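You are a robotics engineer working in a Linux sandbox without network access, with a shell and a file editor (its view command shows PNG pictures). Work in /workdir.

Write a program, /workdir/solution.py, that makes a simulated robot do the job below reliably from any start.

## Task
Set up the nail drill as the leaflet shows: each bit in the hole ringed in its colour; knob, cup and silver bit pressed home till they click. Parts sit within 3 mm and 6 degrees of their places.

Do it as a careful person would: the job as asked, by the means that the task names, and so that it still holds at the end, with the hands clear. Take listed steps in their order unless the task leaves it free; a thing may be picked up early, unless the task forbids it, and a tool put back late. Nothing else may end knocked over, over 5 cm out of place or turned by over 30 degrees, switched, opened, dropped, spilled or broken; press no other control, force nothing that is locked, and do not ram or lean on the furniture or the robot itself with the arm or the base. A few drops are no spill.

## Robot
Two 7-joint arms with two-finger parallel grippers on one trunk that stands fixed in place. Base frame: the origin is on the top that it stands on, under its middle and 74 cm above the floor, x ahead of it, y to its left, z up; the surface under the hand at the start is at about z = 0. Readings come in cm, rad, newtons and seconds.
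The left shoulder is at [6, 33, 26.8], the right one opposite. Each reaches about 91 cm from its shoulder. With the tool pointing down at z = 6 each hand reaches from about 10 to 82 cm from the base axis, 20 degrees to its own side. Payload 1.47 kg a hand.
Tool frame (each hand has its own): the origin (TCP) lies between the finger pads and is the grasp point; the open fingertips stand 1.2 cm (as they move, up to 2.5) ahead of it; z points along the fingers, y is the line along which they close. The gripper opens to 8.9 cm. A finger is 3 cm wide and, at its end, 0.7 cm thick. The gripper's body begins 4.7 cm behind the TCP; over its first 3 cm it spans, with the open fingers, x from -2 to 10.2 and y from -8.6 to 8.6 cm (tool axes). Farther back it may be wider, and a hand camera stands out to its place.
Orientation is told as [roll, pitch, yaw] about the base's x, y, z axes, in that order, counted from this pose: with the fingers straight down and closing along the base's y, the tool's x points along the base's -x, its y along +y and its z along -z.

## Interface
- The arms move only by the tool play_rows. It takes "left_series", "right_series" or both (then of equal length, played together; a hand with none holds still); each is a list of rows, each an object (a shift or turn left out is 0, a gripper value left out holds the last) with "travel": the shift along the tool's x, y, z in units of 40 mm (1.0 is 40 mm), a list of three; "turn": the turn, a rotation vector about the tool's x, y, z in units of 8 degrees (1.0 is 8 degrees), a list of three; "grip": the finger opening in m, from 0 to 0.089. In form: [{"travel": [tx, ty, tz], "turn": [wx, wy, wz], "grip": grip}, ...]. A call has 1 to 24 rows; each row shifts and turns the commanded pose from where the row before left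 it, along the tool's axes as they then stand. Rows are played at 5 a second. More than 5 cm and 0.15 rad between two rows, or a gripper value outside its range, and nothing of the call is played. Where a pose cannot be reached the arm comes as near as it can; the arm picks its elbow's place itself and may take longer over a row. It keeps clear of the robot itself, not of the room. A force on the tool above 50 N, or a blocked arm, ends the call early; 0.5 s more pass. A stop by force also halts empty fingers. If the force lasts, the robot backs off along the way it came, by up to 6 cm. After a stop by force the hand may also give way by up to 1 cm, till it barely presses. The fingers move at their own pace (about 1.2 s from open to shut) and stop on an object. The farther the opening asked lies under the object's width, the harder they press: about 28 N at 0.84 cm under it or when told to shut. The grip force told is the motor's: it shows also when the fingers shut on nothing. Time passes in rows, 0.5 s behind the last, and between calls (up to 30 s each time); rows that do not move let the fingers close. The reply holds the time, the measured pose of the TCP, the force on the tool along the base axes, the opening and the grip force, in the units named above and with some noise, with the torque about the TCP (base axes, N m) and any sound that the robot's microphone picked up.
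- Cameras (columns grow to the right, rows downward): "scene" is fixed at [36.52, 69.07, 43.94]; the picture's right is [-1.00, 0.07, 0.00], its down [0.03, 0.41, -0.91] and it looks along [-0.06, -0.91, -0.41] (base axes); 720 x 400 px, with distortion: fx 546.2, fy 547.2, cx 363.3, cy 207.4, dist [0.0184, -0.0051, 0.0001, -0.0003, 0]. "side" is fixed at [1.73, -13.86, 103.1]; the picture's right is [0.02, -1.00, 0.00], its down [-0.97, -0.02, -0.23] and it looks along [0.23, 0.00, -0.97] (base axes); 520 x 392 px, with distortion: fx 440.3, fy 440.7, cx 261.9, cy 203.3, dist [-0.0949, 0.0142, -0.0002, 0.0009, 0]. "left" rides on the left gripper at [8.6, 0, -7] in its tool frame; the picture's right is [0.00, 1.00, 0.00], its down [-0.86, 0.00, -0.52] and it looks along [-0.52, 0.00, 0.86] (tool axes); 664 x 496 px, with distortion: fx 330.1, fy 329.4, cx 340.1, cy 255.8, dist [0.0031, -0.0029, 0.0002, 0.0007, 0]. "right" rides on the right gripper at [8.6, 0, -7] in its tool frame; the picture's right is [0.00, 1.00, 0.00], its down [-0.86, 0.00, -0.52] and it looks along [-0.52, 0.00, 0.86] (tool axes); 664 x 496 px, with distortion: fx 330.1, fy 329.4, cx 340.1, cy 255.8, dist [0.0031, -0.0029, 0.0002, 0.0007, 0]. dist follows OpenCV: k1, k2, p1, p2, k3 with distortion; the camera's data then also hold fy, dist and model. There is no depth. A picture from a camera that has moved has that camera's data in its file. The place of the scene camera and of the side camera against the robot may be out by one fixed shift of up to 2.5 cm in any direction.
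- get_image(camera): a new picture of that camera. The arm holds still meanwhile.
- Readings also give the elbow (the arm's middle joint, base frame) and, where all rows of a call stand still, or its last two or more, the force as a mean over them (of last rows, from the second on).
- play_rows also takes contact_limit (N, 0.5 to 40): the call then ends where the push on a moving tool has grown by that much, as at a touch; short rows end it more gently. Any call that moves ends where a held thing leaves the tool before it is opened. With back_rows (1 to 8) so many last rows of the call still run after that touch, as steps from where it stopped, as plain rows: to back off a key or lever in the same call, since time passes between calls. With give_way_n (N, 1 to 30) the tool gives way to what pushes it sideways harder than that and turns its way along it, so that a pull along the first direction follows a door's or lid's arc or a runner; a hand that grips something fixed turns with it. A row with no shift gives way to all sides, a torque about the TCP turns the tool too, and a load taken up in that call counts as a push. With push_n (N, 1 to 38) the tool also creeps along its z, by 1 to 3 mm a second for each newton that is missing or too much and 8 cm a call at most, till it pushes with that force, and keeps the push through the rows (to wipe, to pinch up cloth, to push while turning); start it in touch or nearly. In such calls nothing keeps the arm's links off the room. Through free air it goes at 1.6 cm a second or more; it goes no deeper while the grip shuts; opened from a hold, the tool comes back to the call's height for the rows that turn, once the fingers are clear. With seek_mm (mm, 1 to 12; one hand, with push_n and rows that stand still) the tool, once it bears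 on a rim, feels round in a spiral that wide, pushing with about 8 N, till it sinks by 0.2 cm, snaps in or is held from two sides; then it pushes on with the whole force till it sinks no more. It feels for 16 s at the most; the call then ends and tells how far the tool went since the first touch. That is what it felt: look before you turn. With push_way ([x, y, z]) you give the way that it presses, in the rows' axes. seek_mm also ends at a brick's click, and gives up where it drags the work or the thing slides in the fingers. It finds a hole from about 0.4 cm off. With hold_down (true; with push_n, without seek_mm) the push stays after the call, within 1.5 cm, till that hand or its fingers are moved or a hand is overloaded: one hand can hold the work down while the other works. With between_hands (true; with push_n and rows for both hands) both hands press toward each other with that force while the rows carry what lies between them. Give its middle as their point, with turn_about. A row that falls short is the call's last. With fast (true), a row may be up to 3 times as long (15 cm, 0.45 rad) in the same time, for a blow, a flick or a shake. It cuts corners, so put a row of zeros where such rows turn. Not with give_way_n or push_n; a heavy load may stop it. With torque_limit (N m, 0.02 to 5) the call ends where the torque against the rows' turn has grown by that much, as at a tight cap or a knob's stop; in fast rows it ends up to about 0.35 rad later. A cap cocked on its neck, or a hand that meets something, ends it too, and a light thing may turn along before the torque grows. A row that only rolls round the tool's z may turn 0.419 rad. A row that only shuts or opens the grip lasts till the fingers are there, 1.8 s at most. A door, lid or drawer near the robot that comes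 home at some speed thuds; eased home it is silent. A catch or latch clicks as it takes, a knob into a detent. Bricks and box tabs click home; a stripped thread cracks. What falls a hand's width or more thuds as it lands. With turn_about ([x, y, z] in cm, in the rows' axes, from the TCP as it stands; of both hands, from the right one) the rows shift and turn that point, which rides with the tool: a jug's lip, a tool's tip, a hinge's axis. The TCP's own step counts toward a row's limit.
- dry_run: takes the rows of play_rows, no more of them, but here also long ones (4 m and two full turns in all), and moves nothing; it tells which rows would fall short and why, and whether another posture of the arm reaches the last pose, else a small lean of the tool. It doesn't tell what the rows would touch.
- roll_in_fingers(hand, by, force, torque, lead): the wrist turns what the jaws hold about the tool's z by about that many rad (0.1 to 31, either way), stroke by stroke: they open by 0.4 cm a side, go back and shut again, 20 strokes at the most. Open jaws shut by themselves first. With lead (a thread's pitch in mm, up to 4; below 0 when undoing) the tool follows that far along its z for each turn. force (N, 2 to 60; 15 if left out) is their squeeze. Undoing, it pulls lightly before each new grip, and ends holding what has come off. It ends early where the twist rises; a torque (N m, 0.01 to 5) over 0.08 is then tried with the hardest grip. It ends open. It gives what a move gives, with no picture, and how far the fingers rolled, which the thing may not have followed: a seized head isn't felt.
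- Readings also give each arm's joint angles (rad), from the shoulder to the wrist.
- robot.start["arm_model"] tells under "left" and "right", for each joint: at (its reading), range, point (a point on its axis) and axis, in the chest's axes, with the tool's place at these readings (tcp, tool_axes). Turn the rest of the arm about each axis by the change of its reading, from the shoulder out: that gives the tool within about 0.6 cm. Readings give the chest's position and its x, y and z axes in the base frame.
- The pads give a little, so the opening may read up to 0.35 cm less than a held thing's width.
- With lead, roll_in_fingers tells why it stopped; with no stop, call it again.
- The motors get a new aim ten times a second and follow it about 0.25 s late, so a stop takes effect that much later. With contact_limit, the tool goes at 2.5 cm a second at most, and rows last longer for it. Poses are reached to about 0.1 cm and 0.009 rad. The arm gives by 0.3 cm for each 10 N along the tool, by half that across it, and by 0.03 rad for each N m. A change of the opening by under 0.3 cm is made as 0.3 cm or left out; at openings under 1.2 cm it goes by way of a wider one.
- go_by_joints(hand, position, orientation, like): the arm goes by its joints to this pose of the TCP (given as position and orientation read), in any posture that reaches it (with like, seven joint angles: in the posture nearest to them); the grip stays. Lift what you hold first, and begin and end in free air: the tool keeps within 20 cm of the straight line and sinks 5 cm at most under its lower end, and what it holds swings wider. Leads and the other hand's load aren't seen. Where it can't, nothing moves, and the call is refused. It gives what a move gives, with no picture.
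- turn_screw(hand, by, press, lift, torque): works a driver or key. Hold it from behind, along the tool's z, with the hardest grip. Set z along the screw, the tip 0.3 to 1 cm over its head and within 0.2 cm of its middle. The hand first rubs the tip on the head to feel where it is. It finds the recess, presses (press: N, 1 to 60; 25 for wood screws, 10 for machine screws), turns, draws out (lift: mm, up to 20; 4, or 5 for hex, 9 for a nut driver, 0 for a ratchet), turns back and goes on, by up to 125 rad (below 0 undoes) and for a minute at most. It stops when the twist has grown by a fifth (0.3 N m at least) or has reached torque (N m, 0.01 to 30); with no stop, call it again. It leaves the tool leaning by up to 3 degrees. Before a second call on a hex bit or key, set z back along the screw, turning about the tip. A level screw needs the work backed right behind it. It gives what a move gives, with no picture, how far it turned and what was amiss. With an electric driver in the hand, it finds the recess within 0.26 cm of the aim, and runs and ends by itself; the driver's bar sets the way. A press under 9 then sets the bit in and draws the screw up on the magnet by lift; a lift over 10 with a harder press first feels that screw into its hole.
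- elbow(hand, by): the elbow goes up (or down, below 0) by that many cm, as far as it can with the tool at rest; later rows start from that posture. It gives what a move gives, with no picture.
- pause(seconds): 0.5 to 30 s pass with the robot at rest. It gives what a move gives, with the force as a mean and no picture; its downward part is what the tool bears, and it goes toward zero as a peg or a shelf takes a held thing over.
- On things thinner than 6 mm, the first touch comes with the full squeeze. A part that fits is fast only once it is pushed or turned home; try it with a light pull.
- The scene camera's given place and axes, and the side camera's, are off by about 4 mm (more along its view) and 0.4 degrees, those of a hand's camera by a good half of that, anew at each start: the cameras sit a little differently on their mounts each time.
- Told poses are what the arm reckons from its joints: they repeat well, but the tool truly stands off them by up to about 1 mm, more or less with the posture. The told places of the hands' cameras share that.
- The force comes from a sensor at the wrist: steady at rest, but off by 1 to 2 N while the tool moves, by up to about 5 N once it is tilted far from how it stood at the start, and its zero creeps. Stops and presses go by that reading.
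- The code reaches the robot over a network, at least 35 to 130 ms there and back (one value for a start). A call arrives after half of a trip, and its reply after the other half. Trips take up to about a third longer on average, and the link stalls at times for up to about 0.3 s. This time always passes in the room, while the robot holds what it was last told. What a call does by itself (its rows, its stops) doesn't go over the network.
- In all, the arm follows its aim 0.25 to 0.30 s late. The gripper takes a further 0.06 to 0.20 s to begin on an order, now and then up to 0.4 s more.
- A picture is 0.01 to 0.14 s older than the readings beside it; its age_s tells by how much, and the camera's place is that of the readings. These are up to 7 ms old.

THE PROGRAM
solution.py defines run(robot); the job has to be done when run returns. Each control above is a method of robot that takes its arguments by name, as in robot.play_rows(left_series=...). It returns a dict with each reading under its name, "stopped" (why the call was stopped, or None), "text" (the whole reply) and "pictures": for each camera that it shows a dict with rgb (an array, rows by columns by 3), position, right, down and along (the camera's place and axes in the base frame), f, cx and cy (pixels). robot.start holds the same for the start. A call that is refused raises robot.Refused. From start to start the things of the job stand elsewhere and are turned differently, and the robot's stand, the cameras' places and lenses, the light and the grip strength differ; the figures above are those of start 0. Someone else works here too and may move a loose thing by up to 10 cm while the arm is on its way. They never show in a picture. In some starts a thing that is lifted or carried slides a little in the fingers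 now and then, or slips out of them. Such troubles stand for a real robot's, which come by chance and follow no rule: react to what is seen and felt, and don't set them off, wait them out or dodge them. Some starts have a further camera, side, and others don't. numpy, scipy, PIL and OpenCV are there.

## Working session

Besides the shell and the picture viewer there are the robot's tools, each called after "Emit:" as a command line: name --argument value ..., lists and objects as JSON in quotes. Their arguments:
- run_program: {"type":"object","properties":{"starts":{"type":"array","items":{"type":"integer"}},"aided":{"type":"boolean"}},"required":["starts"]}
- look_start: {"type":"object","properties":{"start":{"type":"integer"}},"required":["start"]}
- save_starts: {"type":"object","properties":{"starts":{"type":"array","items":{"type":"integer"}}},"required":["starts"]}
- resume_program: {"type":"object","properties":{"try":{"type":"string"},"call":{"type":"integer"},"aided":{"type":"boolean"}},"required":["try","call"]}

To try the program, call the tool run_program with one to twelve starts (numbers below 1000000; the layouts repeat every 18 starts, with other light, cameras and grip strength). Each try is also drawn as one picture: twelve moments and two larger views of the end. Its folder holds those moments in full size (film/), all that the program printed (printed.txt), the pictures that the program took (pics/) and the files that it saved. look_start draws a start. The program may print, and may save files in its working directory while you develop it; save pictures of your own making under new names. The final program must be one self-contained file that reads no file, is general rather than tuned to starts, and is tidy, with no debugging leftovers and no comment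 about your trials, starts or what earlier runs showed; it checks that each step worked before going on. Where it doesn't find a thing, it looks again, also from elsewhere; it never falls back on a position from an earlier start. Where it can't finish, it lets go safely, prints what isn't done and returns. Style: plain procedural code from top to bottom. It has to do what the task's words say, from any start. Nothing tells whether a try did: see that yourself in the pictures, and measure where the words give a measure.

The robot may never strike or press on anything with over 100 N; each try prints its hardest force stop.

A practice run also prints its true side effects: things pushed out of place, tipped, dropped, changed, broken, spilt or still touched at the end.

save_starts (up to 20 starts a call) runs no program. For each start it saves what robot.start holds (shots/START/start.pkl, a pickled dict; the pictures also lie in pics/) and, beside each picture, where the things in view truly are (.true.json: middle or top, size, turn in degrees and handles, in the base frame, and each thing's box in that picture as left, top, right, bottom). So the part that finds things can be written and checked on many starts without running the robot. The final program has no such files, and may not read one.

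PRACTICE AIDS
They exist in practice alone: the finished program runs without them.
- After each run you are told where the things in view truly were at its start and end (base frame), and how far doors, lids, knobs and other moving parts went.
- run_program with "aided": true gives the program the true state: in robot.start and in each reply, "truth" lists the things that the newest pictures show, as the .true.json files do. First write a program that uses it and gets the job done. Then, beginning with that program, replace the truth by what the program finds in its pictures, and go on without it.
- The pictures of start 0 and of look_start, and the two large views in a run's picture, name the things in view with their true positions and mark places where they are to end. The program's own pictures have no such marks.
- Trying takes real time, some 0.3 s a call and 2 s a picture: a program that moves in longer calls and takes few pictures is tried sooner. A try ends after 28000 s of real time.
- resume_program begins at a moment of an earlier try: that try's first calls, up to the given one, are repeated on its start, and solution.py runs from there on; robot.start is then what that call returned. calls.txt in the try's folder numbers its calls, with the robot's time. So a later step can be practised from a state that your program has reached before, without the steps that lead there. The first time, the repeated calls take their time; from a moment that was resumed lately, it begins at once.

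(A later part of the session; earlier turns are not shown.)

```bash
cd /workdir && cat dev/p3_plan.py dev/p4_cam.py
```

```text
# ---------------------------------------------------------------- what is in the way

def slab(pose, size, rounding=0.0):
    """A box with rounded upright edges that stands on the pose's origin."""
    half = np.array(size, float) / 2
    return np.r_[inv(pose @ frame(half * Z))[:3].ravel(), half, rounding]


def post(foot, head, radius):
    axis = np.subtract(head, foot)
    return slab(axis_frame(foot, axis), (2 * radius, 2 * radius, np.linalg.norm(axis)), radius)


TRUNK = [post((-0.7, 0, 0), (-0.7, 0, 5.2), 5.4), post((-0.7, 0, 5), (-0.7, 0, 7), 4.2),
         slab(frame((-2.2, 0, 6.8)), (19.6, 5.6, 3.8), 0.5), post((-0.5, 0, 9), (-17, 0, 70), 2.2),
         post((-6.2, 0, 30), (-17, 0, 70), 5),
         slab(frame((-15, 0, 64)), (20, 26, 22), 3)]
COLUMNS = [post((6, y, 0), (6, y, 17), 4.8) for y in (-33, 33)]
TRUNK += COLUMNS + [part for y in (-33, 33) for part in (post((6, y, 0), (6, y, 1.4), 6.5), slab(frame((-1, y, 0)), (6, 6, 8)))]


def gaps(points, slabs):
    """The distance from each point to the nearest slab."""
    slabs = np.array(slabs, np.float32)
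    flat = points.reshape(-1, 3).astype(np.float32)
    x, y, z = (np.abs(flat @ slabs[:, 4 * i:4 * i + 3].T + slabs[:, 4 * i + 3]) - slabs[:, 12 + i] for i in range(3))
    x, y = x + slabs[:, 15], y + slabs[:, 15]
    side = np.sqrt(np.maximum(x, 0) ** 2 + np.maximum(y, 0) ** 2) + np.minimum(np.maximum(x, y), 0) - slabs[:, 15]
    gap = np.sqrt(np.maximum(side, 0) ** 2 + np.maximum(z, 0) ** 2) + np.minimum(np.maximum(side, z), 0)
    return gap.min(1).reshape(points.shape[:-1])


def obstacles(skip=()):
    """The trunk, the wall and the things that are known, as slabs."""
    slabs = TRUNK + W["walls"]
    for name, pose in list(W["at"].items()) + [(name, W["tool"][hand] @ grip) for hand, (name, grip) in W["held"].items()]:
        if name not in skip:
            slabs += slabs_of(name, pose)
    return slabs


def hand_slabs(tool, width):
    """A hand with its fingers and its camera, as slabs."""
    slabs = [slab(tool @ frame((0, 0, -21)), (7, 12, 16.4), 3), slab(tool @ frame((-4.4, 0, -14)), (3.8, 6, 7), 1),
             slab(tool @ frame((9, 0, -10.8)), (5, 4, 5.8), 1), slab(tool @ frame((5, 0, -11.7)), (5, 2.2, 3.2), 1)]
    for finger in finger_poses(width):
        joints = apply(tool @ finger, [(0, -4.2, 0.9), (0, -6, 2.8), (0, -7.6, 5 - 0.08 * width - 0.013 * width ** 2)])
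        slabs += slabs_of("finger", tool @ finger) + [post(joints[0], joints[1], 1.4), post(joints[1], joints[2], 1.5)]
    return slabs


def occluders(skip=()):
    """What can hide a thing from a camera."""
    return TRUNK + [one for name, pose in W["at"].items() if name not in skip for one in slabs_of(name, pose)]


def other_hand(hand):
    return HANDS[1 - HANDS.index(hand)]


FINGER_SWEEP = 2.6


def robot_balls(hand, q):
    """Centres and radii of the balls that cover an arm with its open hand."""
    links = link_poses(hand, q)
    balls = np.vstack([BODY_BALLS, [(0, y, z, FINGER_SWEEP) for y in (-5.5, 5.5) for z in (-4.5, -0.5)]])
    centres = np.concatenate([arm_balls(hand, links), apply(links[:, 6] @ W["arm"][hand]["tool"], balls[:, :3])], 1)
    return centres, np.r_[ARM_BALLS[:, 4], balls[:, 3]]


def ball_gaps(centres, radii, others, other_radii):
    apart = np.sum(centres ** 2, -1)[..., None] + np.sum(others ** 2, -1)[..., None, :]
    apart -= 2 * centres @ np.swapaxes(others, -1, -2)
    return (np.sqrt(np.maximum(apart, 0)) - radii[:, None] - other_radii).min((-1, -2))


def arm_room(hand, q, slabs, other=None):
    """The least gap of the arm's links to things, to the other arm and to its own hand."""
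    centres, radii = robot_balls(hand, q)
    link = np.r_[ARM_BALLS[:, 0], np.full(len(radii) - len(ARM_BALLS), 7)]
    moving, near, far = (link > 2) & (link < 7), link < 4, (link > 5) & (radii != FINGER_SWEEP)
    room = (np.minimum(gaps(centres[:, moving], slabs), centres[:, moving, 2]) - radii[moving]).min(1)
    room = np.minimum(room, 1.5 * ball_gaps(centres[:, far], radii[far], centres[:, near], radii[near]) - 2.3)
    others, other_radii = robot_balls(other_hand(hand), W["q"][other_hand(hand)] if other is None else other)
    return np.minimum(room, ball_gaps(centres, radii, others.reshape(-1, 3), np.tile(other_radii, len(others))) - 2)


def hand_gaps(tools, width, slabs):
    """The least gaps of the gripper's body and of the fingers at many tool poses."""
    balls = hand_balls(width)
    slabs = np.array(slabs)
    near = [gaps(tools[:, :3, 3], [one]).min() < 24 for one in slabs]
    centres = apply(tools, balls[:, :3])
    gap = np.minimum(gaps(centres, slabs[near]) if any(near) else 9, centres[..., 2] + 0.15) - balls[:, 3]
    return gap[:, :len(BODY_BALLS)].min(1), gap[:, len(BODY_BALLS):].min(1)


def free_room(hand, q, slabs):
    """The least gap of the arm, the hand and its load."""
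    tools = tool_poses(hand, q)
    room = np.minimum(arm_room(hand, q, slabs) - 1, np.minimum(*hand_gaps(tools, W["width"][hand], slabs)))
    if W["held"].get(hand):
        name, grip = W["held"][hand]
        points = apply(tools @ grip, model(name)["skin"])
        room = np.minimum(room, np.minimum(gaps(points, slabs), points[..., 2]).min(1) - 0.5)
    return room


# ---------------------------------------------------------------- planning

def hand_costs(paths, width, slabs):
    """How cramped the hand is along each path of tool poses; infinite where it does not fit."""
    ends = paths[:, -2:]
    nearly = shifted(ends[:, 1], 1.5 * unit(ends[:, 0, :3, 3] - ends[:, 1, :3, 3] + 1e-9))
    halfway = shifted(ends[:, 1], (ends[:, 0, :3, 3] - ends[:, 1, :3, 3]) / 2)
    tools = np.concatenate([paths, nearly[:, None], halfway[:, None]], 1)
    body, fingers = (gap.reshape(len(paths), -1) for gap in hand_gaps(tools.reshape(-1, 4, 4), width, slabs))
    start = np.minimum(body[:, 0], fingers[:, 0])
    body, fingers, balls = body.min(1), fingers.min(1), hand_balls(width)
    column = (gaps(apply(ends.reshape(-1, 4, 4), balls[:, :3]), COLUMNS) - balls[:, 3]).reshape(len(paths), -1).min(1)
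    cost = 3 * np.sum(np.clip([1 - body / 2.5, 1 - fingers / 0.5, (4.2 - column) / 1.3], 0, 9) ** 2, 0)
    fits = (body > 0.4) & (fingers > 0.05) & (start > 1.2) & (column > 2.4)
    return np.where(fits, cost + np.clip(3 - start, 0, 3) / 2, np.inf)


def postures(hand, paths, slabs, other=None):
    """For each path of tool poses, the cost of the best posture that follows it, and that posture at its start."""
    low, high = W["arm"][hand]["range"]
    guesses = first_guesses(hand, paths[:, -1])
    guesses = np.concatenate([guesses, np.tile(W["q"][hand], (len(paths), 1, 1))], 1)
    count = guesses.shape[1]
    q, index = guesses.reshape(-1, 7), np.arange(len(paths) * count)
    cost, refused = np.zeros(len(q)), np.reshape(W["refused"][hand], (-1, 7))
    for step in range(paths.shape[1]):
        before = q
        q, arrived = solve(hand, paths[index // count, -1 - step], q, 7 if step else 16)
        arrived &= (np.abs(q - before).max(1) < 0.9) | (step == 0)
        q, index, cost = q[arrived], index[arrived], cost[arrived]
        if not len(q):
            break
        room = arm_room(hand, q, slabs, other)
        strain = np.sum(np.clip(1 - np.minimum(q - low, high - q) / 0.4, 0, 1) ** 2, 1) * 3
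        strain += np.clip(1 - room / 5, 0, 1) ** 2 * 4 + 0.25 * np.abs(q[:, 2]) + 0.15 * np.abs(q[:, 4])
        strain += np.clip(0.95 - q[:, 3], 0, 1) * 3 + np.clip(0.35 - np.abs(q[:, 5]), 0, 1) * 4
        strain += 8 * (np.linalg.norm((q[:, None] - refused)[..., :6], axis=2) < 0.4).any(1)
        fits = (room > 1.0) & (q[:, 3] > 0.5)
        q, index, cost = q[fits], index[fits], np.maximum(cost, strain)[fits]
        if not len(q):
            break
    costs, found = np.full(len(paths) * count, np.inf), np.zeros((len(paths) * count, 7))
    costs[index], found[index] = cost + 0.06 * np.linalg.norm(q - W["q"][hand], axis=1), q
    best = costs.reshape(-1, count).argmin(1) + count * np.arange(len(paths))
    return costs[best], found[best]


def sweep(a, b):
    return np.linspace(a, b, 2 + int(np.abs(b - a).sum() / 0.07))


def route(hand, goal):
    """Postures that lead to the goal through free air, or None; a tree of free moves grows from either end."""
    start, slabs, dice = W["q"][hand], obstacles(W["held"].get(hand, ())[:1]), W["dice"]
    ends = np.array([start, goal])
    end_room = free_room(hand, ends, slabs) - 0.3
    if end_room[1] < -0.8:
        return None
    refused = np.reshape(W["refused"][hand], (-1, 7))
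    berth = np.minimum(0.6, 0.9 * np.linalg.norm(ends[:, None] - refused, axis=2).min(0))

    def advance(a, b):
        steps = sweep(a, b)
        for first in range(0, len(steps), 30):
            q = steps[first:first + 30]
            need = np.minimum(2.5, (end_room + 4 * np.linalg.norm(q[:, None] - ends, axis=2)).min(1))
            shunned = (np.linalg.norm(q[:, None] - refused, axis=2) < berth).any(1)
            tight = np.flatnonzero((free_room(hand, q, slabs) < need) | shunned)
            if len(tight):
                return steps[int(0.7 * max(0, first + tight[0] - 1))], False
        return b, True

    def grow(tree, aim):
        way = min(tree, key=lambda way: np.linalg.norm((way[-1] - aim) * (1, 1, 0.8, 1, 0.5, 0.6, 0.3)))
        q, arrived = advance(way[-1], aim)
        if arrived or np.abs(q - way[-1]).max() > 0.04:
            tree.append(way + [q])
        return arrived

    trees = [[start]], [[goal]]
    lifts = np.array([[7 * Z, -7 * tool[:3, 2], 16 * Z] for tool in tool_poses(hand, ends)]).transpose(1, 0, 2).reshape(-1, 3)
    aims = solve(hand, shifted(tool_poses(hand, np.tile(ends, (3, 1))), lifts), np.tile(ends, (3, 1)), 8)[0]
    spread = start + dice.random((400, 1)) * (goal - start) - 0.3 * np.eye(7)[1]
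    spread += dice.normal(0, np.linspace(0.2, 1, 400)[:, None], (400, 7))
    spread = np.clip(spread, *(W["arm"][hand]["range"] + [[0.15], [-0.15]]))
    aims = np.vstack([ends, aims, [W["park"].get(hand, start)] * 2, spread[(free_room(hand, spread, slabs) > 5) & (spread[:, 3] > 0.6)][:150]])
    for count, aim in enumerate(aims):
        one, other = trees[count % 2], trees[1 - count % 2]
        grow(one, aim)
        if grow(other, one[-1][-1]):
            way, short = trees[0][-1] + trees[1][-1][-2::-1], [0]
            while short[-1] < len(way) - 1:
                skips = (i for i in range(len(way) - 1, short[-1] + 1, -1) if advance(way[short[-1]], way[i])[1])
                short.append(next(skips, short[-1] + 1))
            return [way[i] for i in short[1:]]
    return None


# ---------------------------------------------------------------- moving

class Trouble(Exception):
    """A step did not work; its text says why."""


def note(reply):
    """Takes over the readings of a reply."""
    for hand in HANDS:
        turn = Rotation.from_euler("xyz", reply[hand + "_orientation"]).as_matrix() @ TOOL_DOWN
        W["tool"][hand] = frame(reply[hand + "_position"], turn)
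        W["q"][hand] = np.array(reply[hand + "_joint angles"])
        W["width"][hand] = float(np.clip(reply[hand + "_width"], 0, OPEN))
    heard = reply.get("text", "").partition("heard:")[2].partition("\n")[0]
    W["clicks"] += "snap" in heard or "click" in heard
    return reply


def rows_between(a, b, step):
    count = int(np.ceil(max(np.linalg.norm(b[:3, 3] - a[:3, 3]) / step,
                            np.linalg.norm(turn_between(a, b)) / min(0.13, step / 12), 1)))
    rows = []
    for i in range(count):
        change = inv(between(a, b, i / count)) @ between(a, b, (i + 1) / count)
        rows.append({"travel": (change[:3, 3] / 4).tolist(),
                     "turn": (turn_between(np.eye(4), change) / np.radians(8)).tolist()})
    return rows


def play(hand, rows, **options):
    """Plays rows until they end or something stops them."""
    for first in range(0, len(rows), 24):
        reply = note(W["robot"].play_rows(**{hand + "_series": rows[first:first + 24]}, **options))
        if reply["stopped"]:
            break
    return reply


def move(hand, *legs, **options):
    """Straight moves; each leg is a tool pose and the length of its rows. To fall short counts as a stop."""
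    rows, pose = [], W["tool"][hand]
    for goal, step in legs:
        rows += rows_between(pose, goal, step)
        pose = goal
    reply = play(hand, rows, **options)
    tool = W["tool"][hand]
    missed = np.linalg.norm(tool[:3, 3] - pose[:3, 3]) > 0.25 or np.linalg.norm(turn_between(tool, pose)) > 0.03
    if missed and "out of reach" in reply["text"] and not reply["stopped"]:
        W["refused"][hand].append(W["q"][hand])
        reply = {**play(hand, rows_between(pose, tool, 1.5)), "stopped": "out of reach"}
    return reply


def set_width(hand, width):
    return play(hand, [{"grip": float(np.clip(width, 0, OPEN)) / 100}])


def swing(hand, goal, halvings=3):
    """One move by joints, halved where the tool would stray from its straight line or the arm refuses it."""
    q = sweep(W["q"][hand], goal)
    tools = tool_poses(hand, q)
    places = tools[:, :3, 3]
    stray = np.linalg.norm(places - np.linspace(places[0], places[-1], len(q)), axis=1).max()
    if not halvings or stray < 15 and places[:, 2].min() > min(places[0, 2], places[-1, 2]) - 3:
        angles = Rotation.from_matrix(tools[-1, :3, :3] @ TOOL_DOWN).as_euler("xyz")
        try:
            reply = note(W["robot"].go_by_joints(hand=hand, position=places[-1].tolist(), orientation=angles.tolist(),
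                                                 like=goal.tolist()))
            if reply["stopped"]:
                raise Trouble(f"the {hand} arm was stopped on its way: {reply['stopped']}")
            if np.abs(W["q"][hand] - goal).max() < 0.7:
                return True
            halvings = 0
        except W["robot"].Refused:
            pass
        if not halvings:
            W["refused"][hand].append(goal)
            return False
    middle = q[np.argmax(np.minimum(np.abs(q[:, 5]), 0.4) - 3 * np.linspace(-0.5, 0.5, len(q)) ** 2)]
    return swing(hand, middle, halvings - 1) and swing(hand, goal, halvings - 1)


def travel(hand, goal):
    """Brings an arm through free air to a posture."""
    there = np.abs(tool_poses(hand, goal)[0] - W["tool"][hand])
    if np.abs(goal - W["q"][hand]).max() < 0.15 and there[:3, 3].max() < 0.25 and there[:3, :3].max() < 0.02:
        return
    for _ in range(4):
        way = route(hand, goal)
        if way is None:
            break
        if all(swing(hand, q) for q in way):
            return
        if np.abs(W["q"][hand] - goal).max() < 0.3:
            break
    raise Trouble(f"the {hand} arm has no free way")


# ---------------------------------------------------------------- pictures

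def told_camera(picture):
    axes = np.column_stack([picture["right"], picture["down"], picture["along"]])
    return frame(picture["position"], Rotation.from_matrix(axes).as_matrix())


def finger_mask(view, grow):
    """The pixels that the fingers of the camera's own hand cover."""
    mask = np.zeros(view["rgb"].shape[:2], np.uint8)
    shape = model("finger")
    knuckle = [(x, y, z) for x in (-1.5, 1.5) for y, z in ((-4.1, 0.3), (-4.1, 1.7), (-7, 0.2), (-7, 4.4), (-5.6, 3.2))]
    for pose in finger_poses(view["width"]):
        for points in [shape["edge"][shape["edge owner"] == i] for i in range(3)] + [knuckle]:
            pixels = project(view, apply(view["tool"] @ pose, points))
            cv2.fillConvexPoly(mask, cv2.convexHull(np.round(pixels * 8).astype(np.int32)), 1, shift=3)
    mask[440:] = 1
    return cv2.dilate(mask, np.ones((2 * grow + 1, 2 * grow + 1), np.uint8)) > 0


def prepare(view):
    """Adds a smoothed picture of even brightness, and the pixels that are free of the fingers."""
    smooth = cv2.GaussianBlur(view["rgb"].astype(np.float32), (0, 0), 0.7)
    view["smooth"] = smooth * np.float32(150 / np.percentile(smooth[::4, ::4].max(2), 65))
    free = ~finger_mask(view, 3)
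    free[:4], free[-4:], free[:, :4], free[:, -4:] = False, False, False, False
    view["free"] = free.astype(np.float32)
    return view


def look(hand):
    """A new picture of a hand's camera, with all that is needed to measure in it."""
    picture = W["robot"].get_image(camera=hand)["pictures"][hand]
    tool = told_camera(picture) @ inv(W["told mount"][hand])
    other = other_hand(hand)
    return prepare({"hand": hand, "rgb": np.asarray(picture["rgb"]), "tool": tool, "camera": tool @ W["mount"][hand],
                    "focal": np.array([picture["f"], picture.get("fy", picture["f"])]),
                    "centre": np.array([picture["cx"], picture["cy"]]), "dist": picture.get("dist", np.zeros(5)),
                    "width": W["width"][hand], "q": dict(W["q"]),
                    "other hand": hand_slabs(W["tool"][other], W["width"][other])})


def project(view, points):
    """Pixels of points given in the base frame."""
    local = (points - view["camera"][:3, 3]) @ view["camera"][:3, :3]
    x, y = (np.clip(local[..., i] / np.maximum(local[..., 2], 0.01), -3, 3) for i in range(2))
    k1, k2, p1, p2 = view["dist"][:4]
    r2 = np.minimum(x * x + y * y, 2.5)
    gain = 1 + k1 * r2 + k2 * r2 * r2 + 2 * p1 * y + 2 * p2 * x
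    return np.stack([x * gain + p2 * r2, y * gain + p1 * r2], -1) * view["focal"] + view["centre"]


def on_level(view, pixels, height):
    """Where the rays of pixels meet a level plane."""
    flat = (pixels - view["centre"]) / view["focal"]
    rays = np.concatenate([flat, np.ones(flat.shape[:-1] + (1,))], -1) @ view["camera"][:3, :3].T
    eye = view["camera"][:3, 3]
    return eye + rays * ((height - eye[2]) / np.minimum(rays[..., 2], -0.05))[..., None]


def viewpoints(hand, eye, target, count=12):
    """Tool poses that put the camera at the eye, looking at the target, with the picture turned every way."""
    camera = axis_frame(eye, np.subtract(target, eye))
    mount = frame(turn=-0.17 * X) @ inv(W["mount"][hand])
    return np.array([camera @ frame(turn=Z * 2 * np.pi * i / count) @ mount for i in range(count)])


def stand_at(hand, tools, extra=0.0, reserved=()):
    """Brings the tool to the handiest of several poses in free air; tells whether one was in reach."""
    slabs = obstacles() + list(reserved)
    wrists = apply(tools, [-25 * Z])[:, 0]
    fits = (np.minimum(*hand_gaps(tools, W["width"][hand], slabs)) > 3) & (gaps(wrists, slabs) > 5)
    fits &= np.linalg.norm(wrists - W["arm"][hand]["point"][0], axis=1) < 70
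    extra = np.where(fits, extra, np.inf)
    waiting = np.argsort(extra)[:fits.sum()]
    cost, q, toil = np.full(len(tools), np.inf), np.zeros((len(tools), 7)), np.zeros(len(tools))
    for failures in range(10):
        while len(waiting) and extra[waiting[0]] + 0.7 + failures < np.min(cost + failures * toil):
            these, waiting = waiting[:60], waiting[60:]
            cost[these], q[these] = postures(hand, tools[these, None], slabs)
            cramped = np.clip(5 - arm_room(hand, q[these], slabs), 0, 5)
            cost[these] += extra[these] + cramped
            toil[these] = 0.4 * cramped + 0.6 * np.linalg.norm((q[these] - W["q"][hand])[:, :6], axis=1)
        best = np.argmin(cost + failures * toil)
        if not np.isfinite(cost[best]):
            break
        try:
            travel(hand, q[best])
            return True
        except Trouble as trouble:
            log("stand_at", trouble)  #DEV
            cost[np.linalg.norm(q[:, :4] - q[best, :4], axis=1) < 0.5] = np.inf
    return False


def begin(robot):
    W.update(robot=robot, tool={}, q={}, width={}, clicks=0, faults=[], mistaken=[], held={}, at={}, walls=[], dice=np.random.default_rng(0))
    W.update({"table colour": {}, "in": {}, "views": [], "last seen": {}, "park": {}, "refused": {hand: [] for hand in HANDS}})
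    W["failed"] = {hand: [] for hand in HANDS}
    W.update(unseen=np.ones(GROUND.shape[:2]), table=np.zeros(GROUND.shape[:2], bool))
    read_arms(robot.start)
    note(robot.start)
    W["told mount"] = {hand: inv(W["tool"][hand]) @ told_camera(robot.start["pictures"][hand]) for hand in HANDS}
    W["mount"] = dict(W["told mount"])
```

```bash
cd /workdir && cat dev/p5_fit.py dev/p6_find.py
```

```text
# ---------------------------------------------------------------- measuring by edges

SIDES = np.array([X, Y, Z, (X + Y) / 2 ** 0.5, (X - Y) / 2 ** 0.5])


def blocked(points, eye, slabs, grow=0.0):
    """Which slabs stand between each point and the eye."""
    slabs = np.array(slabs, np.float32).reshape(-1, 16)
    planes = (SIDES @ slabs[:, :12].reshape(-1, 3, 4)).astype(np.float32)
    corner = (slabs[:, 12] + slabs[:, 13] - 2 * slabs[:, 15]) / 2 ** 0.5 + slabs[:, 15]
    half = np.c_[slabs[:, 12:15], corner, corner] + np.float32(grow)
    points = np.asarray(points, np.float32)
    enter, leave = np.zeros((len(points), len(slabs)), np.float32), np.ones((len(points), len(slabs)), np.float32)
    for i in range(len(SIDES)):
        here = points @ planes[:, i, :3].T + planes[:, i, 3]
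        rate = 1 / (eye.astype(np.float32) @ planes[:, i, :3].T + planes[:, i, 3] - here + np.float32(1e-6))
        middle, span = -here * rate, half[:, i] * np.abs(rate)
        enter, leave = np.maximum(enter, middle - span), np.minimum(leave, middle + span)
    return enter < leave


def slabs_of(name, pose):
    return [slab(pose @ place, size, rounding) for place, size, rounding in model(name)["bulk"]]


def sample(image, pixels):
    """An image's values at pixels; zero outside it."""
    flat = pixels.reshape(-1, 2).astype(np.float32)
    grid = np.concatenate([flat, np.zeros((-len(flat) % 256 + 256, 2), np.float32)]).reshape(-1, 256, 2)
    values = cv2.remap(image, grid, None, cv2.INTER_LINEAR)
    return values.reshape(grid.size // 2, -1)[:len(flat)].reshape(pixels.shape[:-1] + image.shape[2:])


def self_hidden(name, points, owners, eye):
    """Which points on the pieces of a thing its other pieces hide; all in the thing's own frame."""
    own = blocked(points, eye, model(name)["slabs"], -0.02)
    own[np.arange(len(points)), owners] = False
    return own.any(1)


def hidden(view, points, others):
    eye = view["camera"][:3, 3]
    return blocked(points + 0.1 * unit(eye - points), eye, list(others) + view["other hand"], 0.03).any(1)


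def contours(view, name, pose, others=()):
    """Points on the edges of a thing that a view shows, and their steps along the edge."""
    shape = model(name)
    eye = apply(inv(pose), view["camera"][:3, 3])
    one, two = (np.sum((eye - shape["edge"]) * shape[side], 1) > 0 for side in ("one", "two"))
    shown = np.flatnonzero((one != two) | (one & shape["sharp"]))
    shown = shown[~self_hidden(name, shape["edge"][shown], shape["edge owner"][shown], eye)]
    points = apply(pose, shape["edge"][shown])
    shown = shown[~hidden(view, points, others) & (sample(view["free"], project(view, points)) > 0.99)]
    return shape["edge"][shown], shape["along"][shown]


def edge_offsets(view, points, steps, span):
    """How far off its point the nearest clear edge runs, across the expected one; in pixels."""
    pixels = project(view, points)
    along = project(view, points + steps / 2) - project(view, points - steps / 2)
    length = np.linalg.norm(along, axis=1) + 1e-9
    along /= length[:, None]
    across = along[:, ::-1] * (1, -1)
    offsets = np.arange(-span - 1.5, span + 1.6, 0.5)
    line = pixels[:, None] + offsets[:, None] * across[:, None]
    values = sum(sample(view["smooth"], line + k * np.clip(length / 3, 0.7, 3)[:, None, None] * along[:, None])
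                 for k in (-1, 0, 1)) / 3
    slope = np.linalg.norm(values[:, 2:] - values[:, :-2], axis=2)
    offsets = offsets[1:-1]
    peak = (slope[:, 1:-1] >= slope[:, 2:]) & (slope[:, 1:-1] > slope[:, :-2])
    liking = peak * np.minimum(slope[:, 1:-1], 9) ** 0.7 * np.exp(-0.5 * (offsets[1:-1] / (0.8 * span)) ** 2)
    best, row = liking.argmax(1) + 1, np.arange(len(points))
    before, top, after = slope[row, best - 1], slope[row, best], slope[row, best + 1]
    offset = offsets[best] + 0.25 * np.clip((before - after) / np.minimum(before - 2 * top + after, -1e-6), -1, 1)
    clear = np.clip((top - 1.0) / 4, 0, 1) * peak.any(1)
    return pixels, across, offset, clear, np.minimum(length, 8)


def align(sights, slack, axes, others=(), spans=(5, 3, 2, 2)):
    """The one motion that lays the edges of things on those in the pictures.

    Each sight is a view, a name and a pose; slack tells how far they may shift along and turn about the axes.
    Also gives the share of the edges that the pictures bear out, and their length in pixels.
    """
    slack, change, motion = np.array(slack, float), np.zeros(6), np.eye(4)
    nudges = [axes @ frame(*np.split(1e-3 * one, 2)) @ inv(axes) for one in np.eye(6)]
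    for span in spans:
        rows, misses, weights, borne, total = [np.zeros((0, 6))], [], [], 0, 0
        for view, name, pose in sights:
            pose = motion @ pose
            local, steps = contours(view, name, pose, others)
            if len(local):
                points = apply(pose, local)
                pixels, across, offset, clear, length = edge_offsets(view, points, steps @ pose[:3, :3].T, span)
                rows.append(np.column_stack([np.sum((project(view, apply(nudge, points)) - pixels) * across, 1) * 1e3
                                             for nudge in nudges]) * slack)
                misses += list(offset)
                weights += list(clear * length / 2)
                borne += np.sum(length * clear * (np.abs(offset) < 1.3))
                total += length.sum()
        rows, misses, step = np.vstack(rows), np.array(misses), np.zeros(6)
        for scale in (span / 2, span / 3, span / 4):
            weight = np.array(weights) / (1 + ((misses - rows @ step) / scale) ** 2)
            step = np.linalg.solve(rows.T @ (rows * weight[:, None]) + np.eye(6), rows.T @ (weight * misses) - change)
        change += step
        motion = axes @ frame(*np.split(change * slack, 2)) @ inv(axes)
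    return motion, borne / max(total, 1), total


def fit(views, name, pose, slack, axes=None, **options):
    """A thing's pose bettered by its edges; the slack counts about its middle and along the base's axes."""
    axes = frame(apply(pose, model(name)["middle"])) if axes is None else axes
    motion, borne, total = align([(view, name, pose) for view in views], slack, axes, **options)
    return motion @ pose, borne, total


# ---------------------------------------------------------------- finding by colour

# Each colour against the table's, as logarithms: brightness, red over green, blue over green; then their spreads.
COLOURS = {
    "white": (0.65, -0.43, 0.44, 0.22, 0.07, 0.08), "shade": (0.25, -0.33, 0.37, 0.35, 0.11, 0.11),
    "dark": (-0.65, -0.4, 0.48, 0.33, 0.17, 0.12), "hole": (-1.0, -0.35, 0.45, 0.5, 0.25, 0.25),
    "grey": (-0.1, -0.44, 0.5, 0.3, 0.08, 0.07), "clear": (0.15, -0.36, 0.46, 0.16, 0.08, 0.06),
    "steel": (0.2, -0.35, 0.4, 0.35, 0.11, 0.12), "rose": (0.2, -0.13, 0.41, 0.35, 0.08, 0.08),
    "wood": (0.22, -0.25, 0.13, 0.25, 0.05, 0.07), "brass": (0.0, -0.22, -0.42, 0.3, 0.08, 0.17),
    "blue": (-0.1, -0.78, 1.0, 0.35, 0.2, 0.17), "green": (-0.3, -1.15, 0.02, 0.35, 0.25, 0.12),
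    "red": (-0.25, 0.55, 0.37, 0.35, 0.17, 0.13), "purple": (-0.1, -0.05, 1.05, 0.35, 0.12, 0.2),
    "yellow": (0.2, -0.3, -0.6, 0.3, 0.08, 0.22), "pink": (0.15, 0.04, 0.57, 0.35, 0.11, 0.1),
    "orange": (-0.1, 0.15, -0.16, 0.33, 0.06, 0.08), "knurl": (-1.0, -0.15, 0.3, 0.35, 0.2, 0.2),
    "slate": (-0.3, -0.46, 0.51, 0.33, 0.08, 0.07), "magenta": (-0.05, 0.22, 0.64, 0.33, 0.13, 0.1),
    "print": (0.45, -0.4, 0.38, 0.4, 0.07, 0.08), "rust": (-0.65, 0.28, -0.35, 0.3, 0.06, 0.1)}
IN_SHADE = {"orange": "rust"}
RINGS = ["green", "yellow", "pink", "blue", "white", "red"]


def shades(view):
    """The picture as brightness and two tints, counted from the table's colour."""
    if "shades" not in view:
        logs = np.log(cv2.GaussianBlur(view["rgb"].astype(np.float32), (0, 0), 0.7) + 3)
        few = logs[::4, ::4].reshape(-1, 3)
        red, blue = few[:, 0] - few[:, 1], few[:, 1] - few[:, 2]
        table = few[(red > 0.25) & (red < 0.8) & (blue > 0.3) & (blue < 0.9) & (few[:, 0] > 3.8)]
        if len(table) > 0.04 * len(few):
            depth = table[:, 0] - table[:, 2]
            low, high = np.percentile(depth, (40, 90))
            W["table colour"][view["hand"]] = np.median(table[(depth >= low) & (depth <= high)], 0)
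        logs -= W["table colour"].get(view["hand"], np.log(np.float32([126, 80, 46])))
        view["shades"] = np.dstack([logs.mean(2), logs[..., 0] - logs[..., 1], logs[..., 2] - logs[..., 1]])
    return view["shades"]


def likeness(view, colour):
    """How much each pixel looks like a colour, from 0 to 1."""
    if colour not in view:
        bright, red, blue = np.moveaxis(shades(view), 2, 0)
        if colour == "table":
            sheen = np.clip((blue - red) / 0.62, 0, 1)
            off = ((red + 0.28 * sheen) / 0.04) ** 2 + ((blue - 0.34 * sheen) / 0.05) ** 2
            off += ((bright - 0.4 * sheen) / np.where(bright < 0, np.float32(0.45), np.float32(0.2))) ** 2
            view["off table"] = off + 5 * sheen ** 2
            view[colour] = 1 / (1 + (off / 16) ** 2)
        elif colour == "ring":
            view[colour] = np.max([likeness(view, one) for one in RINGS], 0)
        else:
            likeness(view, "table")
            mean, spread = np.split(np.float32(COLOURS[colour]), 2)
            bright = np.clip(mean[0], bright, bright + view.get("shadow", 0))
            off = sum(((plane - m) / s) ** 2 for plane, m, s in zip((bright, red, blue), mean, spread))
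            view[colour] = 1 / (1 + (off / 8) ** 2) / (1 + np.exp(np.clip((off - view["off table"]) / 3, -20, 20)))
    return view[colour]


def cover(view, slabs, balls=None, grow=0.0):
    """The pixels in which slabs or balls show."""
    height, width = view["free"].shape
    pixels = np.dstack(np.meshgrid(np.arange(1.5, width, 4), np.arange(1.5, height, 4))).reshape(-1, 2)
    eye, points = view["camera"][:3, 3], on_level(view, pixels, -0.5)
    hit = blocked(points, eye, slabs, grow).any(1)
    if balls is not None:
        towards = unit(points - eye) @ (balls[0] - eye).T
        hit |= ((towards > 0) & (np.sum((balls[0] - eye) ** 2, 1) - towards ** 2 < balls[1] ** 2)).any(1)
    return cv2.resize(hit.reshape(height // 4, -1).astype(np.float32), (width, height)) > 0.25


def open_pixels(view, skip=()):
    """The pixels in which neither the robot nor a known thing shows."""
    if "covers" not in view:
        balls = [arm_balls(hand, link_poses(hand, view["q"][hand]))[0] for hand in (view["hand"], other_hand(view["hand"]))]
        arms = cover(view, TRUNK, (np.vstack([balls[0][:17], balls[1]]), np.r_[ARM_BALLS[:17, 4], ARM_BALLS[:, 4]] + 0.5), 0.2)
        view["no arm"] = view["free"] * ~arms
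        view["covers"] = {None: (None, cover(view, view["other hand"], grow=0.4))}
    taken = view["covers"][None][1]
    for name, pose in W["at"].items():
        if name not in skip:
            if view["covers"].get(name, (None,))[0] is not pose:
                view["covers"][name] = pose, cover(view, slabs_of(name, pose), grow=0.05)
            taken = taken | view["covers"][name][1]
    return view["no arm"] * ~taken


def probes(name):
    """A few points of a thing's faces and edges, spread evenly over each colour."""
    shape = model(name)
    if "probes" not in shape:
        dice, faces = np.random.default_rng(0), []
        colours = [colour for colour in sorted(set(shape["colour"])) if colour in COLOURS or colour == "ring"]
        share = np.array([shape["area"][shape["colour"] == colour].sum() for colour in colours]) ** 0.6
        for colour, count in zip(colours, (150 * share / share.sum() + 1).astype(int)):
            running = np.cumsum(shape["area"] * (shape["colour"] == colour))
            faces += list(np.searchsorted(running, (np.arange(count) + dice.random(count)) / count * running[-1]))
        bend = np.linalg.norm(shape["one"] - shape["two"], axis=1)
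        running = np.cumsum(np.linalg.norm(shape["along"], axis=1) * bend * shape["outer"])
        edges = np.searchsorted(running, (np.arange(110) + dice.random(110)) / 110 * running[-1])
        shape["probes"] = np.array(faces), edges
    return shape["probes"]


def agreement(view, name, poses, usable, others=None):
    """How well a thing at each pose explains the colours in and around it, and how much of it is in sight.

    A thing that stands among others is hidden by their slabs; else all that is not usable counts as hidden.
    """
    shape, (faces, edges) = model(name), probes(name)
    eye = apply(inv(poses), view["camera"][None, :3, 3])
    facing = np.clip(np.sum(unit(eye - shape["centre"][faces]) * shape["normal"][faces], 2), 0, 0.8) ** 1.5
    pixels = project(view, apply(poses, shape["centre"][faces]))
    shown = [True, True]
    for i, (points, owners) in enumerate(((shape["centre"][faces], shape["face owner"][faces]),
                                          (shape["edge"][edges], shape["edge owner"][edges]))):
        if len(poses) == 1 or name in RACKED:
            shown[i] = ~self_hidden(name, np.tile(points, (len(poses), 1)), np.tile(owners, len(poses)),
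                                    np.repeat(eye[:, 0], len(points), 0)).reshape(len(poses), -1)
    facing *= shown[0]
    if others is None:
        weight = facing * sample(usable, pixels)
    else:
        weight = facing * sample(view["no arm"], pixels) * ~hidden(view, apply(poses[0], shape["centre"][faces]), others)
    inside = np.zeros(facing.shape)
    for colour in set(shape["colour"][faces]):
        these = shape["colour"][faces] == colour
        looks = [sample(likeness(view, one), pixels[:, these]) for one in {colour, IN_SHADE.get(colour, colour)}]
        inside[:, these] = np.max(looks, 0, initial=0.45 * (colour == "steel"))
    sight = unit(eye - shape["edge"][edges])
    one, two = (np.sum(sight * shape[side][edges], 2, keepdims=True) for side in ("one", "two"))
    outward = shape["one"][edges] * np.abs(two) + shape["two"][edges] * np.abs(one) + 1e-6
    outward = unit(outward - sight * np.sum(outward * sight, 2, keepdims=True))
    gap = 0.04 * shape["reach"] ** 0.5 + 2.5 * np.linalg.norm(eye, axis=2, keepdims=True) / view["focal"][0]
    pixels = project(view, apply(poses, shape["edge"][edges] + gap * outward))
    rim = ((one * two)[..., 0] < 0.02) * shown[1] * sample(usable, pixels)
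    ground = [sample(likeness(view, one), pixels) for one in ["table"] + [KEYS[one] for one in BENEATH.get(name, ())]]
    outside = 0.6 * (1 - sample(likeness(view, KEYS[kind(name)]), pixels)) + 0.4 * np.max(ground, 0)
    inside = np.sum(weight * inside, 1) / (weight.sum(1) + 0.03 * facing.sum(1) + 1e-9)
    outside = (np.sum(rim * outside, 1) + 1.7) / (rim.sum(1) + 2)
    return inside * outside ** 1.5, weight.sum(1) / (facing.sum(1) + 1e-9)


def resting_poses(name):
    """The ways in which a thing can lie on a level top."""
    shape, poses = model(name), []
    for tilt, lift in RESTS[kind(name)]:
        pose = frame(turn=X * np.radians(tilt))
        middle, lowest = apply(pose, shape["middle"]), apply(pose, shape["edge"])[:, 2].min()
        poses.append(shifted(pose, (-middle[0], -middle[1], lift - lowest)))
    return poses


def spin(poses, centres, angles):
    """Poses turned about upright axes through the centres."""
    turn = np.tile(np.eye(4), (len(angles), 1, 1))
    turn[:, :3, :3] = rot(angles[:, None] * Z)
    return shifted(turn @ shifted(poses, -centres), centres)


def best_pose_at(view, name, rest, seed, usable):
    """A random search for the pose that best explains the picture around a pixel of the thing's key colour."""
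    shape, dice = model(name), W["dice"]
    faces = probes(name)[0]
    keyed = apply(rest, shape["centre"][faces[shape["colour"][faces] == KEYS[kind(name)]]])
    count = int(np.clip(60 * shape["reach"], 100, 700))
    anchors = keyed[dice.integers(len(keyed), size=count)]
    places = on_level(view, np.tile(seed, (count, 1)), anchors[:, 2])
    poses = shifted(spin(np.tile(rest, (count, 1, 1)), anchors, dice.uniform(0, 2 * np.pi, count)), places - anchors)
    shift, turn = 0.25 * shape["reach"] ** 0.7, 0.25
    for count in range(7):
        if count in (3, 5) and name in RACKED:
            head = np.tile(apply(poses[0], keyed.mean(0)), (90, 1))
            poses = np.concatenate([poses, spin(np.tile(poses[0], (90, 1, 1)), head, np.arange(90) * np.pi / 45)])
        score, seen = agreement(view, name, poses, usable)
        best = np.argsort(-score * np.minimum(seen + 0.4, 1))[:12]
        poses = poses[np.r_[best, best[dice.integers(1 + dice.integers(12, size=120))]]]
        noise = dice.normal(0, 1, (len(poses), 3)) * (np.arange(len(poses)) >= 12)[:, None]
        poses = shifted(spin(poses, apply(poses, [shape["middle"]])[:, 0], noise[:, 2] * turn), noise * (shift, shift, 0))
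        shift, turn = 0.65 * shift, 0.65 * turn
    return poses[0], score[best[0]]


def scale_at(view, point):
    """Pixels to the centimetre at a point."""
    return view["focal"][0] / max(3.0, (point - view["camera"][:3, 3]) @ view["camera"][:3, 2])


def middle_of(name, pose):
    return apply(pose, model(name)["middle"])


def judge(views, name, pose, skip, among=False):
    """How well a pose agrees with the colours of each picture, and how well each shows it."""
    scores, weights, middle = np.zeros(len(views)), np.zeros(len(views)), middle_of(name, pose)
    others = occluders(skip) if among else None
    for i, view in enumerate(views):
        scale = scale_at(view, middle)
        if np.all(np.abs(project(view, middle) - view["centre"]) < view["centre"] + 0.5 * scale * model(name)["reach"]):
            score, seen = agreement(view, name, pose[None], open_pixels(view, skip), others)
            scores[i], weights[i] = score[0], seen[0] ** 2 * (scale / 8) ** 3
    return scores, weights


def rest_under(handpiece):
    return frame(apply(handpiece, Z * 4.6) * (1, 1, 0), Z * np.arctan2(handpiece[1, 2], handpiece[0, 2]))


def is_on_rest(handpiece):
    return 1.5 < handpiece[2, 3] < 2.5


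def rest_seen(views, handpiece):
    """How clearly the grey rest shows on either side of the lying handpiece."""
    strips = apply(rest_under(handpiece), [(x, y, 0.6) for x in np.linspace(-3.4, 3.4, 9) for y in (-1.7, 1.7)])
    grey, shown = 0.05, 0.1
    for view in views:
        pixels = project(view, strips)
        weight = sample(open_pixels(view, ("handpiece", "rest")), pixels) * ~hidden(view, strips, slabs_of("handpiece", handpiece))
        grey, shown = grey + weight @ sample(likeness(view, "grey"), pixels), shown + weight.sum()
    return grey / shown


def weigh(views, name, pose, skip, among=False, slack=ON_TOP, axes=None, tries=1):
    """A pose bettered by its edges, and a score for how well it explains the pictures."""
    weights = judge(views, name, pose, skip, among)[1]
    best = [views[i] for i in np.argsort(-weights)[:3] if weights[i] > 0.2 * weights.max()]
    span = int(np.clip(0.5 * scale_at(best[0], pose[:3, 3]), 5, 12)) if best else 5
    found, start = [], pose
    for _ in range(tries):
        fitted, borne, _ = fit(best, name, start, slack, axes, others=occluders(skip), spans=(span, 4, 3, 2))
        scores, weights = judge(views, name, fitted, skip, among)
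        found.append((scores @ weights / (weights.sum() + 0.1) * (0.2 + 0.8 * borne), fitted))
        score, pose = max(found, key=lambda one: one[0])
        if borne > 0.8 and pose is fitted or score < 0.1:
            break
        x, y, yaw = W["dice"].normal(0, (0.25, 0.25, 0.06))
        start = shifted(spin(pose[None], middle_of(name, pose)[None], np.array([yaw]))[0], (x, y, 0))
    if name == "handpiece" and best:
        grey = rest_seen(best, pose)
        score *= 0.3 + min(grey, 0.75) if is_on_rest(pose) else 0.9 - 0.7 * grey
    W["borne"] = borne  #DEV
    return score, pose


def reversed_pose(name, pose):
    """The thing in the same place with its ends swapped."""
    return spin(pose[None], middle_of(name, pose)[None], np.array([np.pi]))[0]


def on_table(view, pose, name, usable):
    """Whether the picture shows table all round a thing."""
    angles = np.arange(40) * 2.4
    spread = np.linspace(1.0, 4.0, 40) + model(name)["reach"]
    ring = middle_of(name, pose) * (1, 1, 0) + spread[:, None] * np.c_[np.cos(angles), np.sin(angles), 0 * angles]
    weight = sample(usable, project(view, ring))
    return weight @ sample(likeness(view, "table"), project(view, ring)) > 0.2 * weight.sum()


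def guesses_on_top(view, name, skip, near, radius, top=None):
    """Poses of a thing that rests on the table or on the top of another, one for each patch of its key colour."""
    level = W["at"][top][2, 3] + TOPS[top] if top else 0.0
    shape, usable = model(name), open_pixels(view, skip + (("base", top) if top else ()))
    ground = on_level(view, np.dstack(np.meshgrid(*[np.arange(0.0, n, 2) for n in usable.shape[::-1]])), level + 1)
    size = np.ptp(shape["centre"][shape["colour"] == KEYS[kind(name)]], axis=0).min().clip(0.8, 6)
    scale = scale_at(view, ground[len(ground) // 3, ground.shape[1] // 2])
    keyed = np.maximum(likeness(view, KEYS[kind(name)]), likeness(view, "knurl") if name == "knob" and name in W["last seen"] else 0)
    strength = cv2.GaussianBlur((keyed * usable)[::2, ::2], (0, 0), 0.1 * size * scale)
    strength *= (np.linalg.norm(ground[..., :2] - near[:2], axis=2) < radius + shape["reach"]) & within_reach(ground)
    strength *= strength > 0.25
    strength *= 0.1 + cv2.blur(likeness(view, "table")[::2, ::2], (int(scale * (1 + shape["reach"])) | 1,) * 2)
    if top:
        strength *= gaps(ground, slabs_of(top, W["at"][top])[:1]) < 1.1
    for _ in range(6):
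        row, column = np.unravel_index(strength.argmax(), strength.shape)
        if not strength[row, column]:
            return
        strength *= np.linalg.norm(ground - ground[row, column], axis=2) > 0.5 + 0.7 * shape["reach"]
        for rest in resting_poses(name)[:None if name in W["last seen"] else 1]:
            pose, score = best_pose_at(view, name, shifted(rest, Z * level), 2.0 * np.array([column, row]), usable)
            if score > 0.15 if top else score > 0.25 and on_table(view, pose, name, usable):
                yield pose
                if name in ("base", "block") or is_lying(pose) and name not in RACKED:
                    yield reversed_pose(name, pose)


def search_rack(views, name, slots=RACK_SLOTS, least=0.28):
    """The pose of a part that stands in one of the rack's slots; None if it is not seen there."""
    found = [(least, None)]
    for x in slots:
        mouth = W["at"]["rack"] @ frame((x, 0, RACK_TOP))
        pose = shifted(mouth, -Z * RACK_DEPTH)
        taken = any(np.linalg.norm(one[:2, 3] - mouth[:2, 3]) < 1 for other, one in W["at"].items() if other != name)
        if not taken and judge(views, name, pose, (name,), True)[0].max() > least / 2:
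            found.append(weigh(views, name, pose, (name,), True, IN_HOLE, mouth))
    W["found"] = found  #DEV
    log("  rack", name, np.round([one[0] for one in found[1:]], 2))  #DEV
    return max(found, key=lambda one: one[0])[1]


def search(views, name, fresh=1, near=np.zeros(3), radius=np.inf, least=0.33, loyalty=1.08):
    """The pose of a thing that is looked for in the newest pictures and judged in all; None if it is not seen."""
    skip = (name,) + BENEATH.get(kind(name), ())
    found = [(least + 0.05 * (name == "silver bit" and name not in W["at"]), None)]
    if name in W["at"]:
        among = lowest_point(name, W["at"][name]) > 1.5
        known = [weigh(views, name, W["at"][name], skip, among, tries=14)]
        if name == "block" or is_lying(W["at"][name]) and name not in RACKED:
            known.append(weigh(views, name, reversed_pose(name, known[0][1]), skip, among, tries=3))
        found += [(loyalty * score, pose) for score, pose in known]
    lost = W["last seen"].get(name)
    tops = [top for top in TOPS if lost is not None and lost[2] > 4 and top in W["at"] and top != name
            and gaps(lost * (1, 1, 0), slabs_of("base", W["at"]["base"])) < 12]
    for view in views[-fresh:]:
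        for top in [None] + tops:
            for pose in guesses_on_top(view, name, skip, near, radius, top):
                if all(one != name or np.linalg.norm(spot - middle_of(name, pose)) > 2.5 for one, spot in W["mistaken"]):
                    score, pose = weigh(views, name, pose, skip, bool(top), tries=4 if np.isfinite(radius) or name in BENEATH else 1)
                    found.append((score - 0.08 * bool(top), pose))
    W["found"] = found  #DEV
    return max(found, key=lambda one: one[0])[1]


def within_reach(points):
    """Whether points lie within the arms' reach and on this side of the wall."""
    near = np.linalg.norm(np.abs(points[..., :2]) - (6, 33), axis=-1) < 95
    return near & (gaps(points, W["walls"]) > -2) if "leaflet" in W["at"] else near
```

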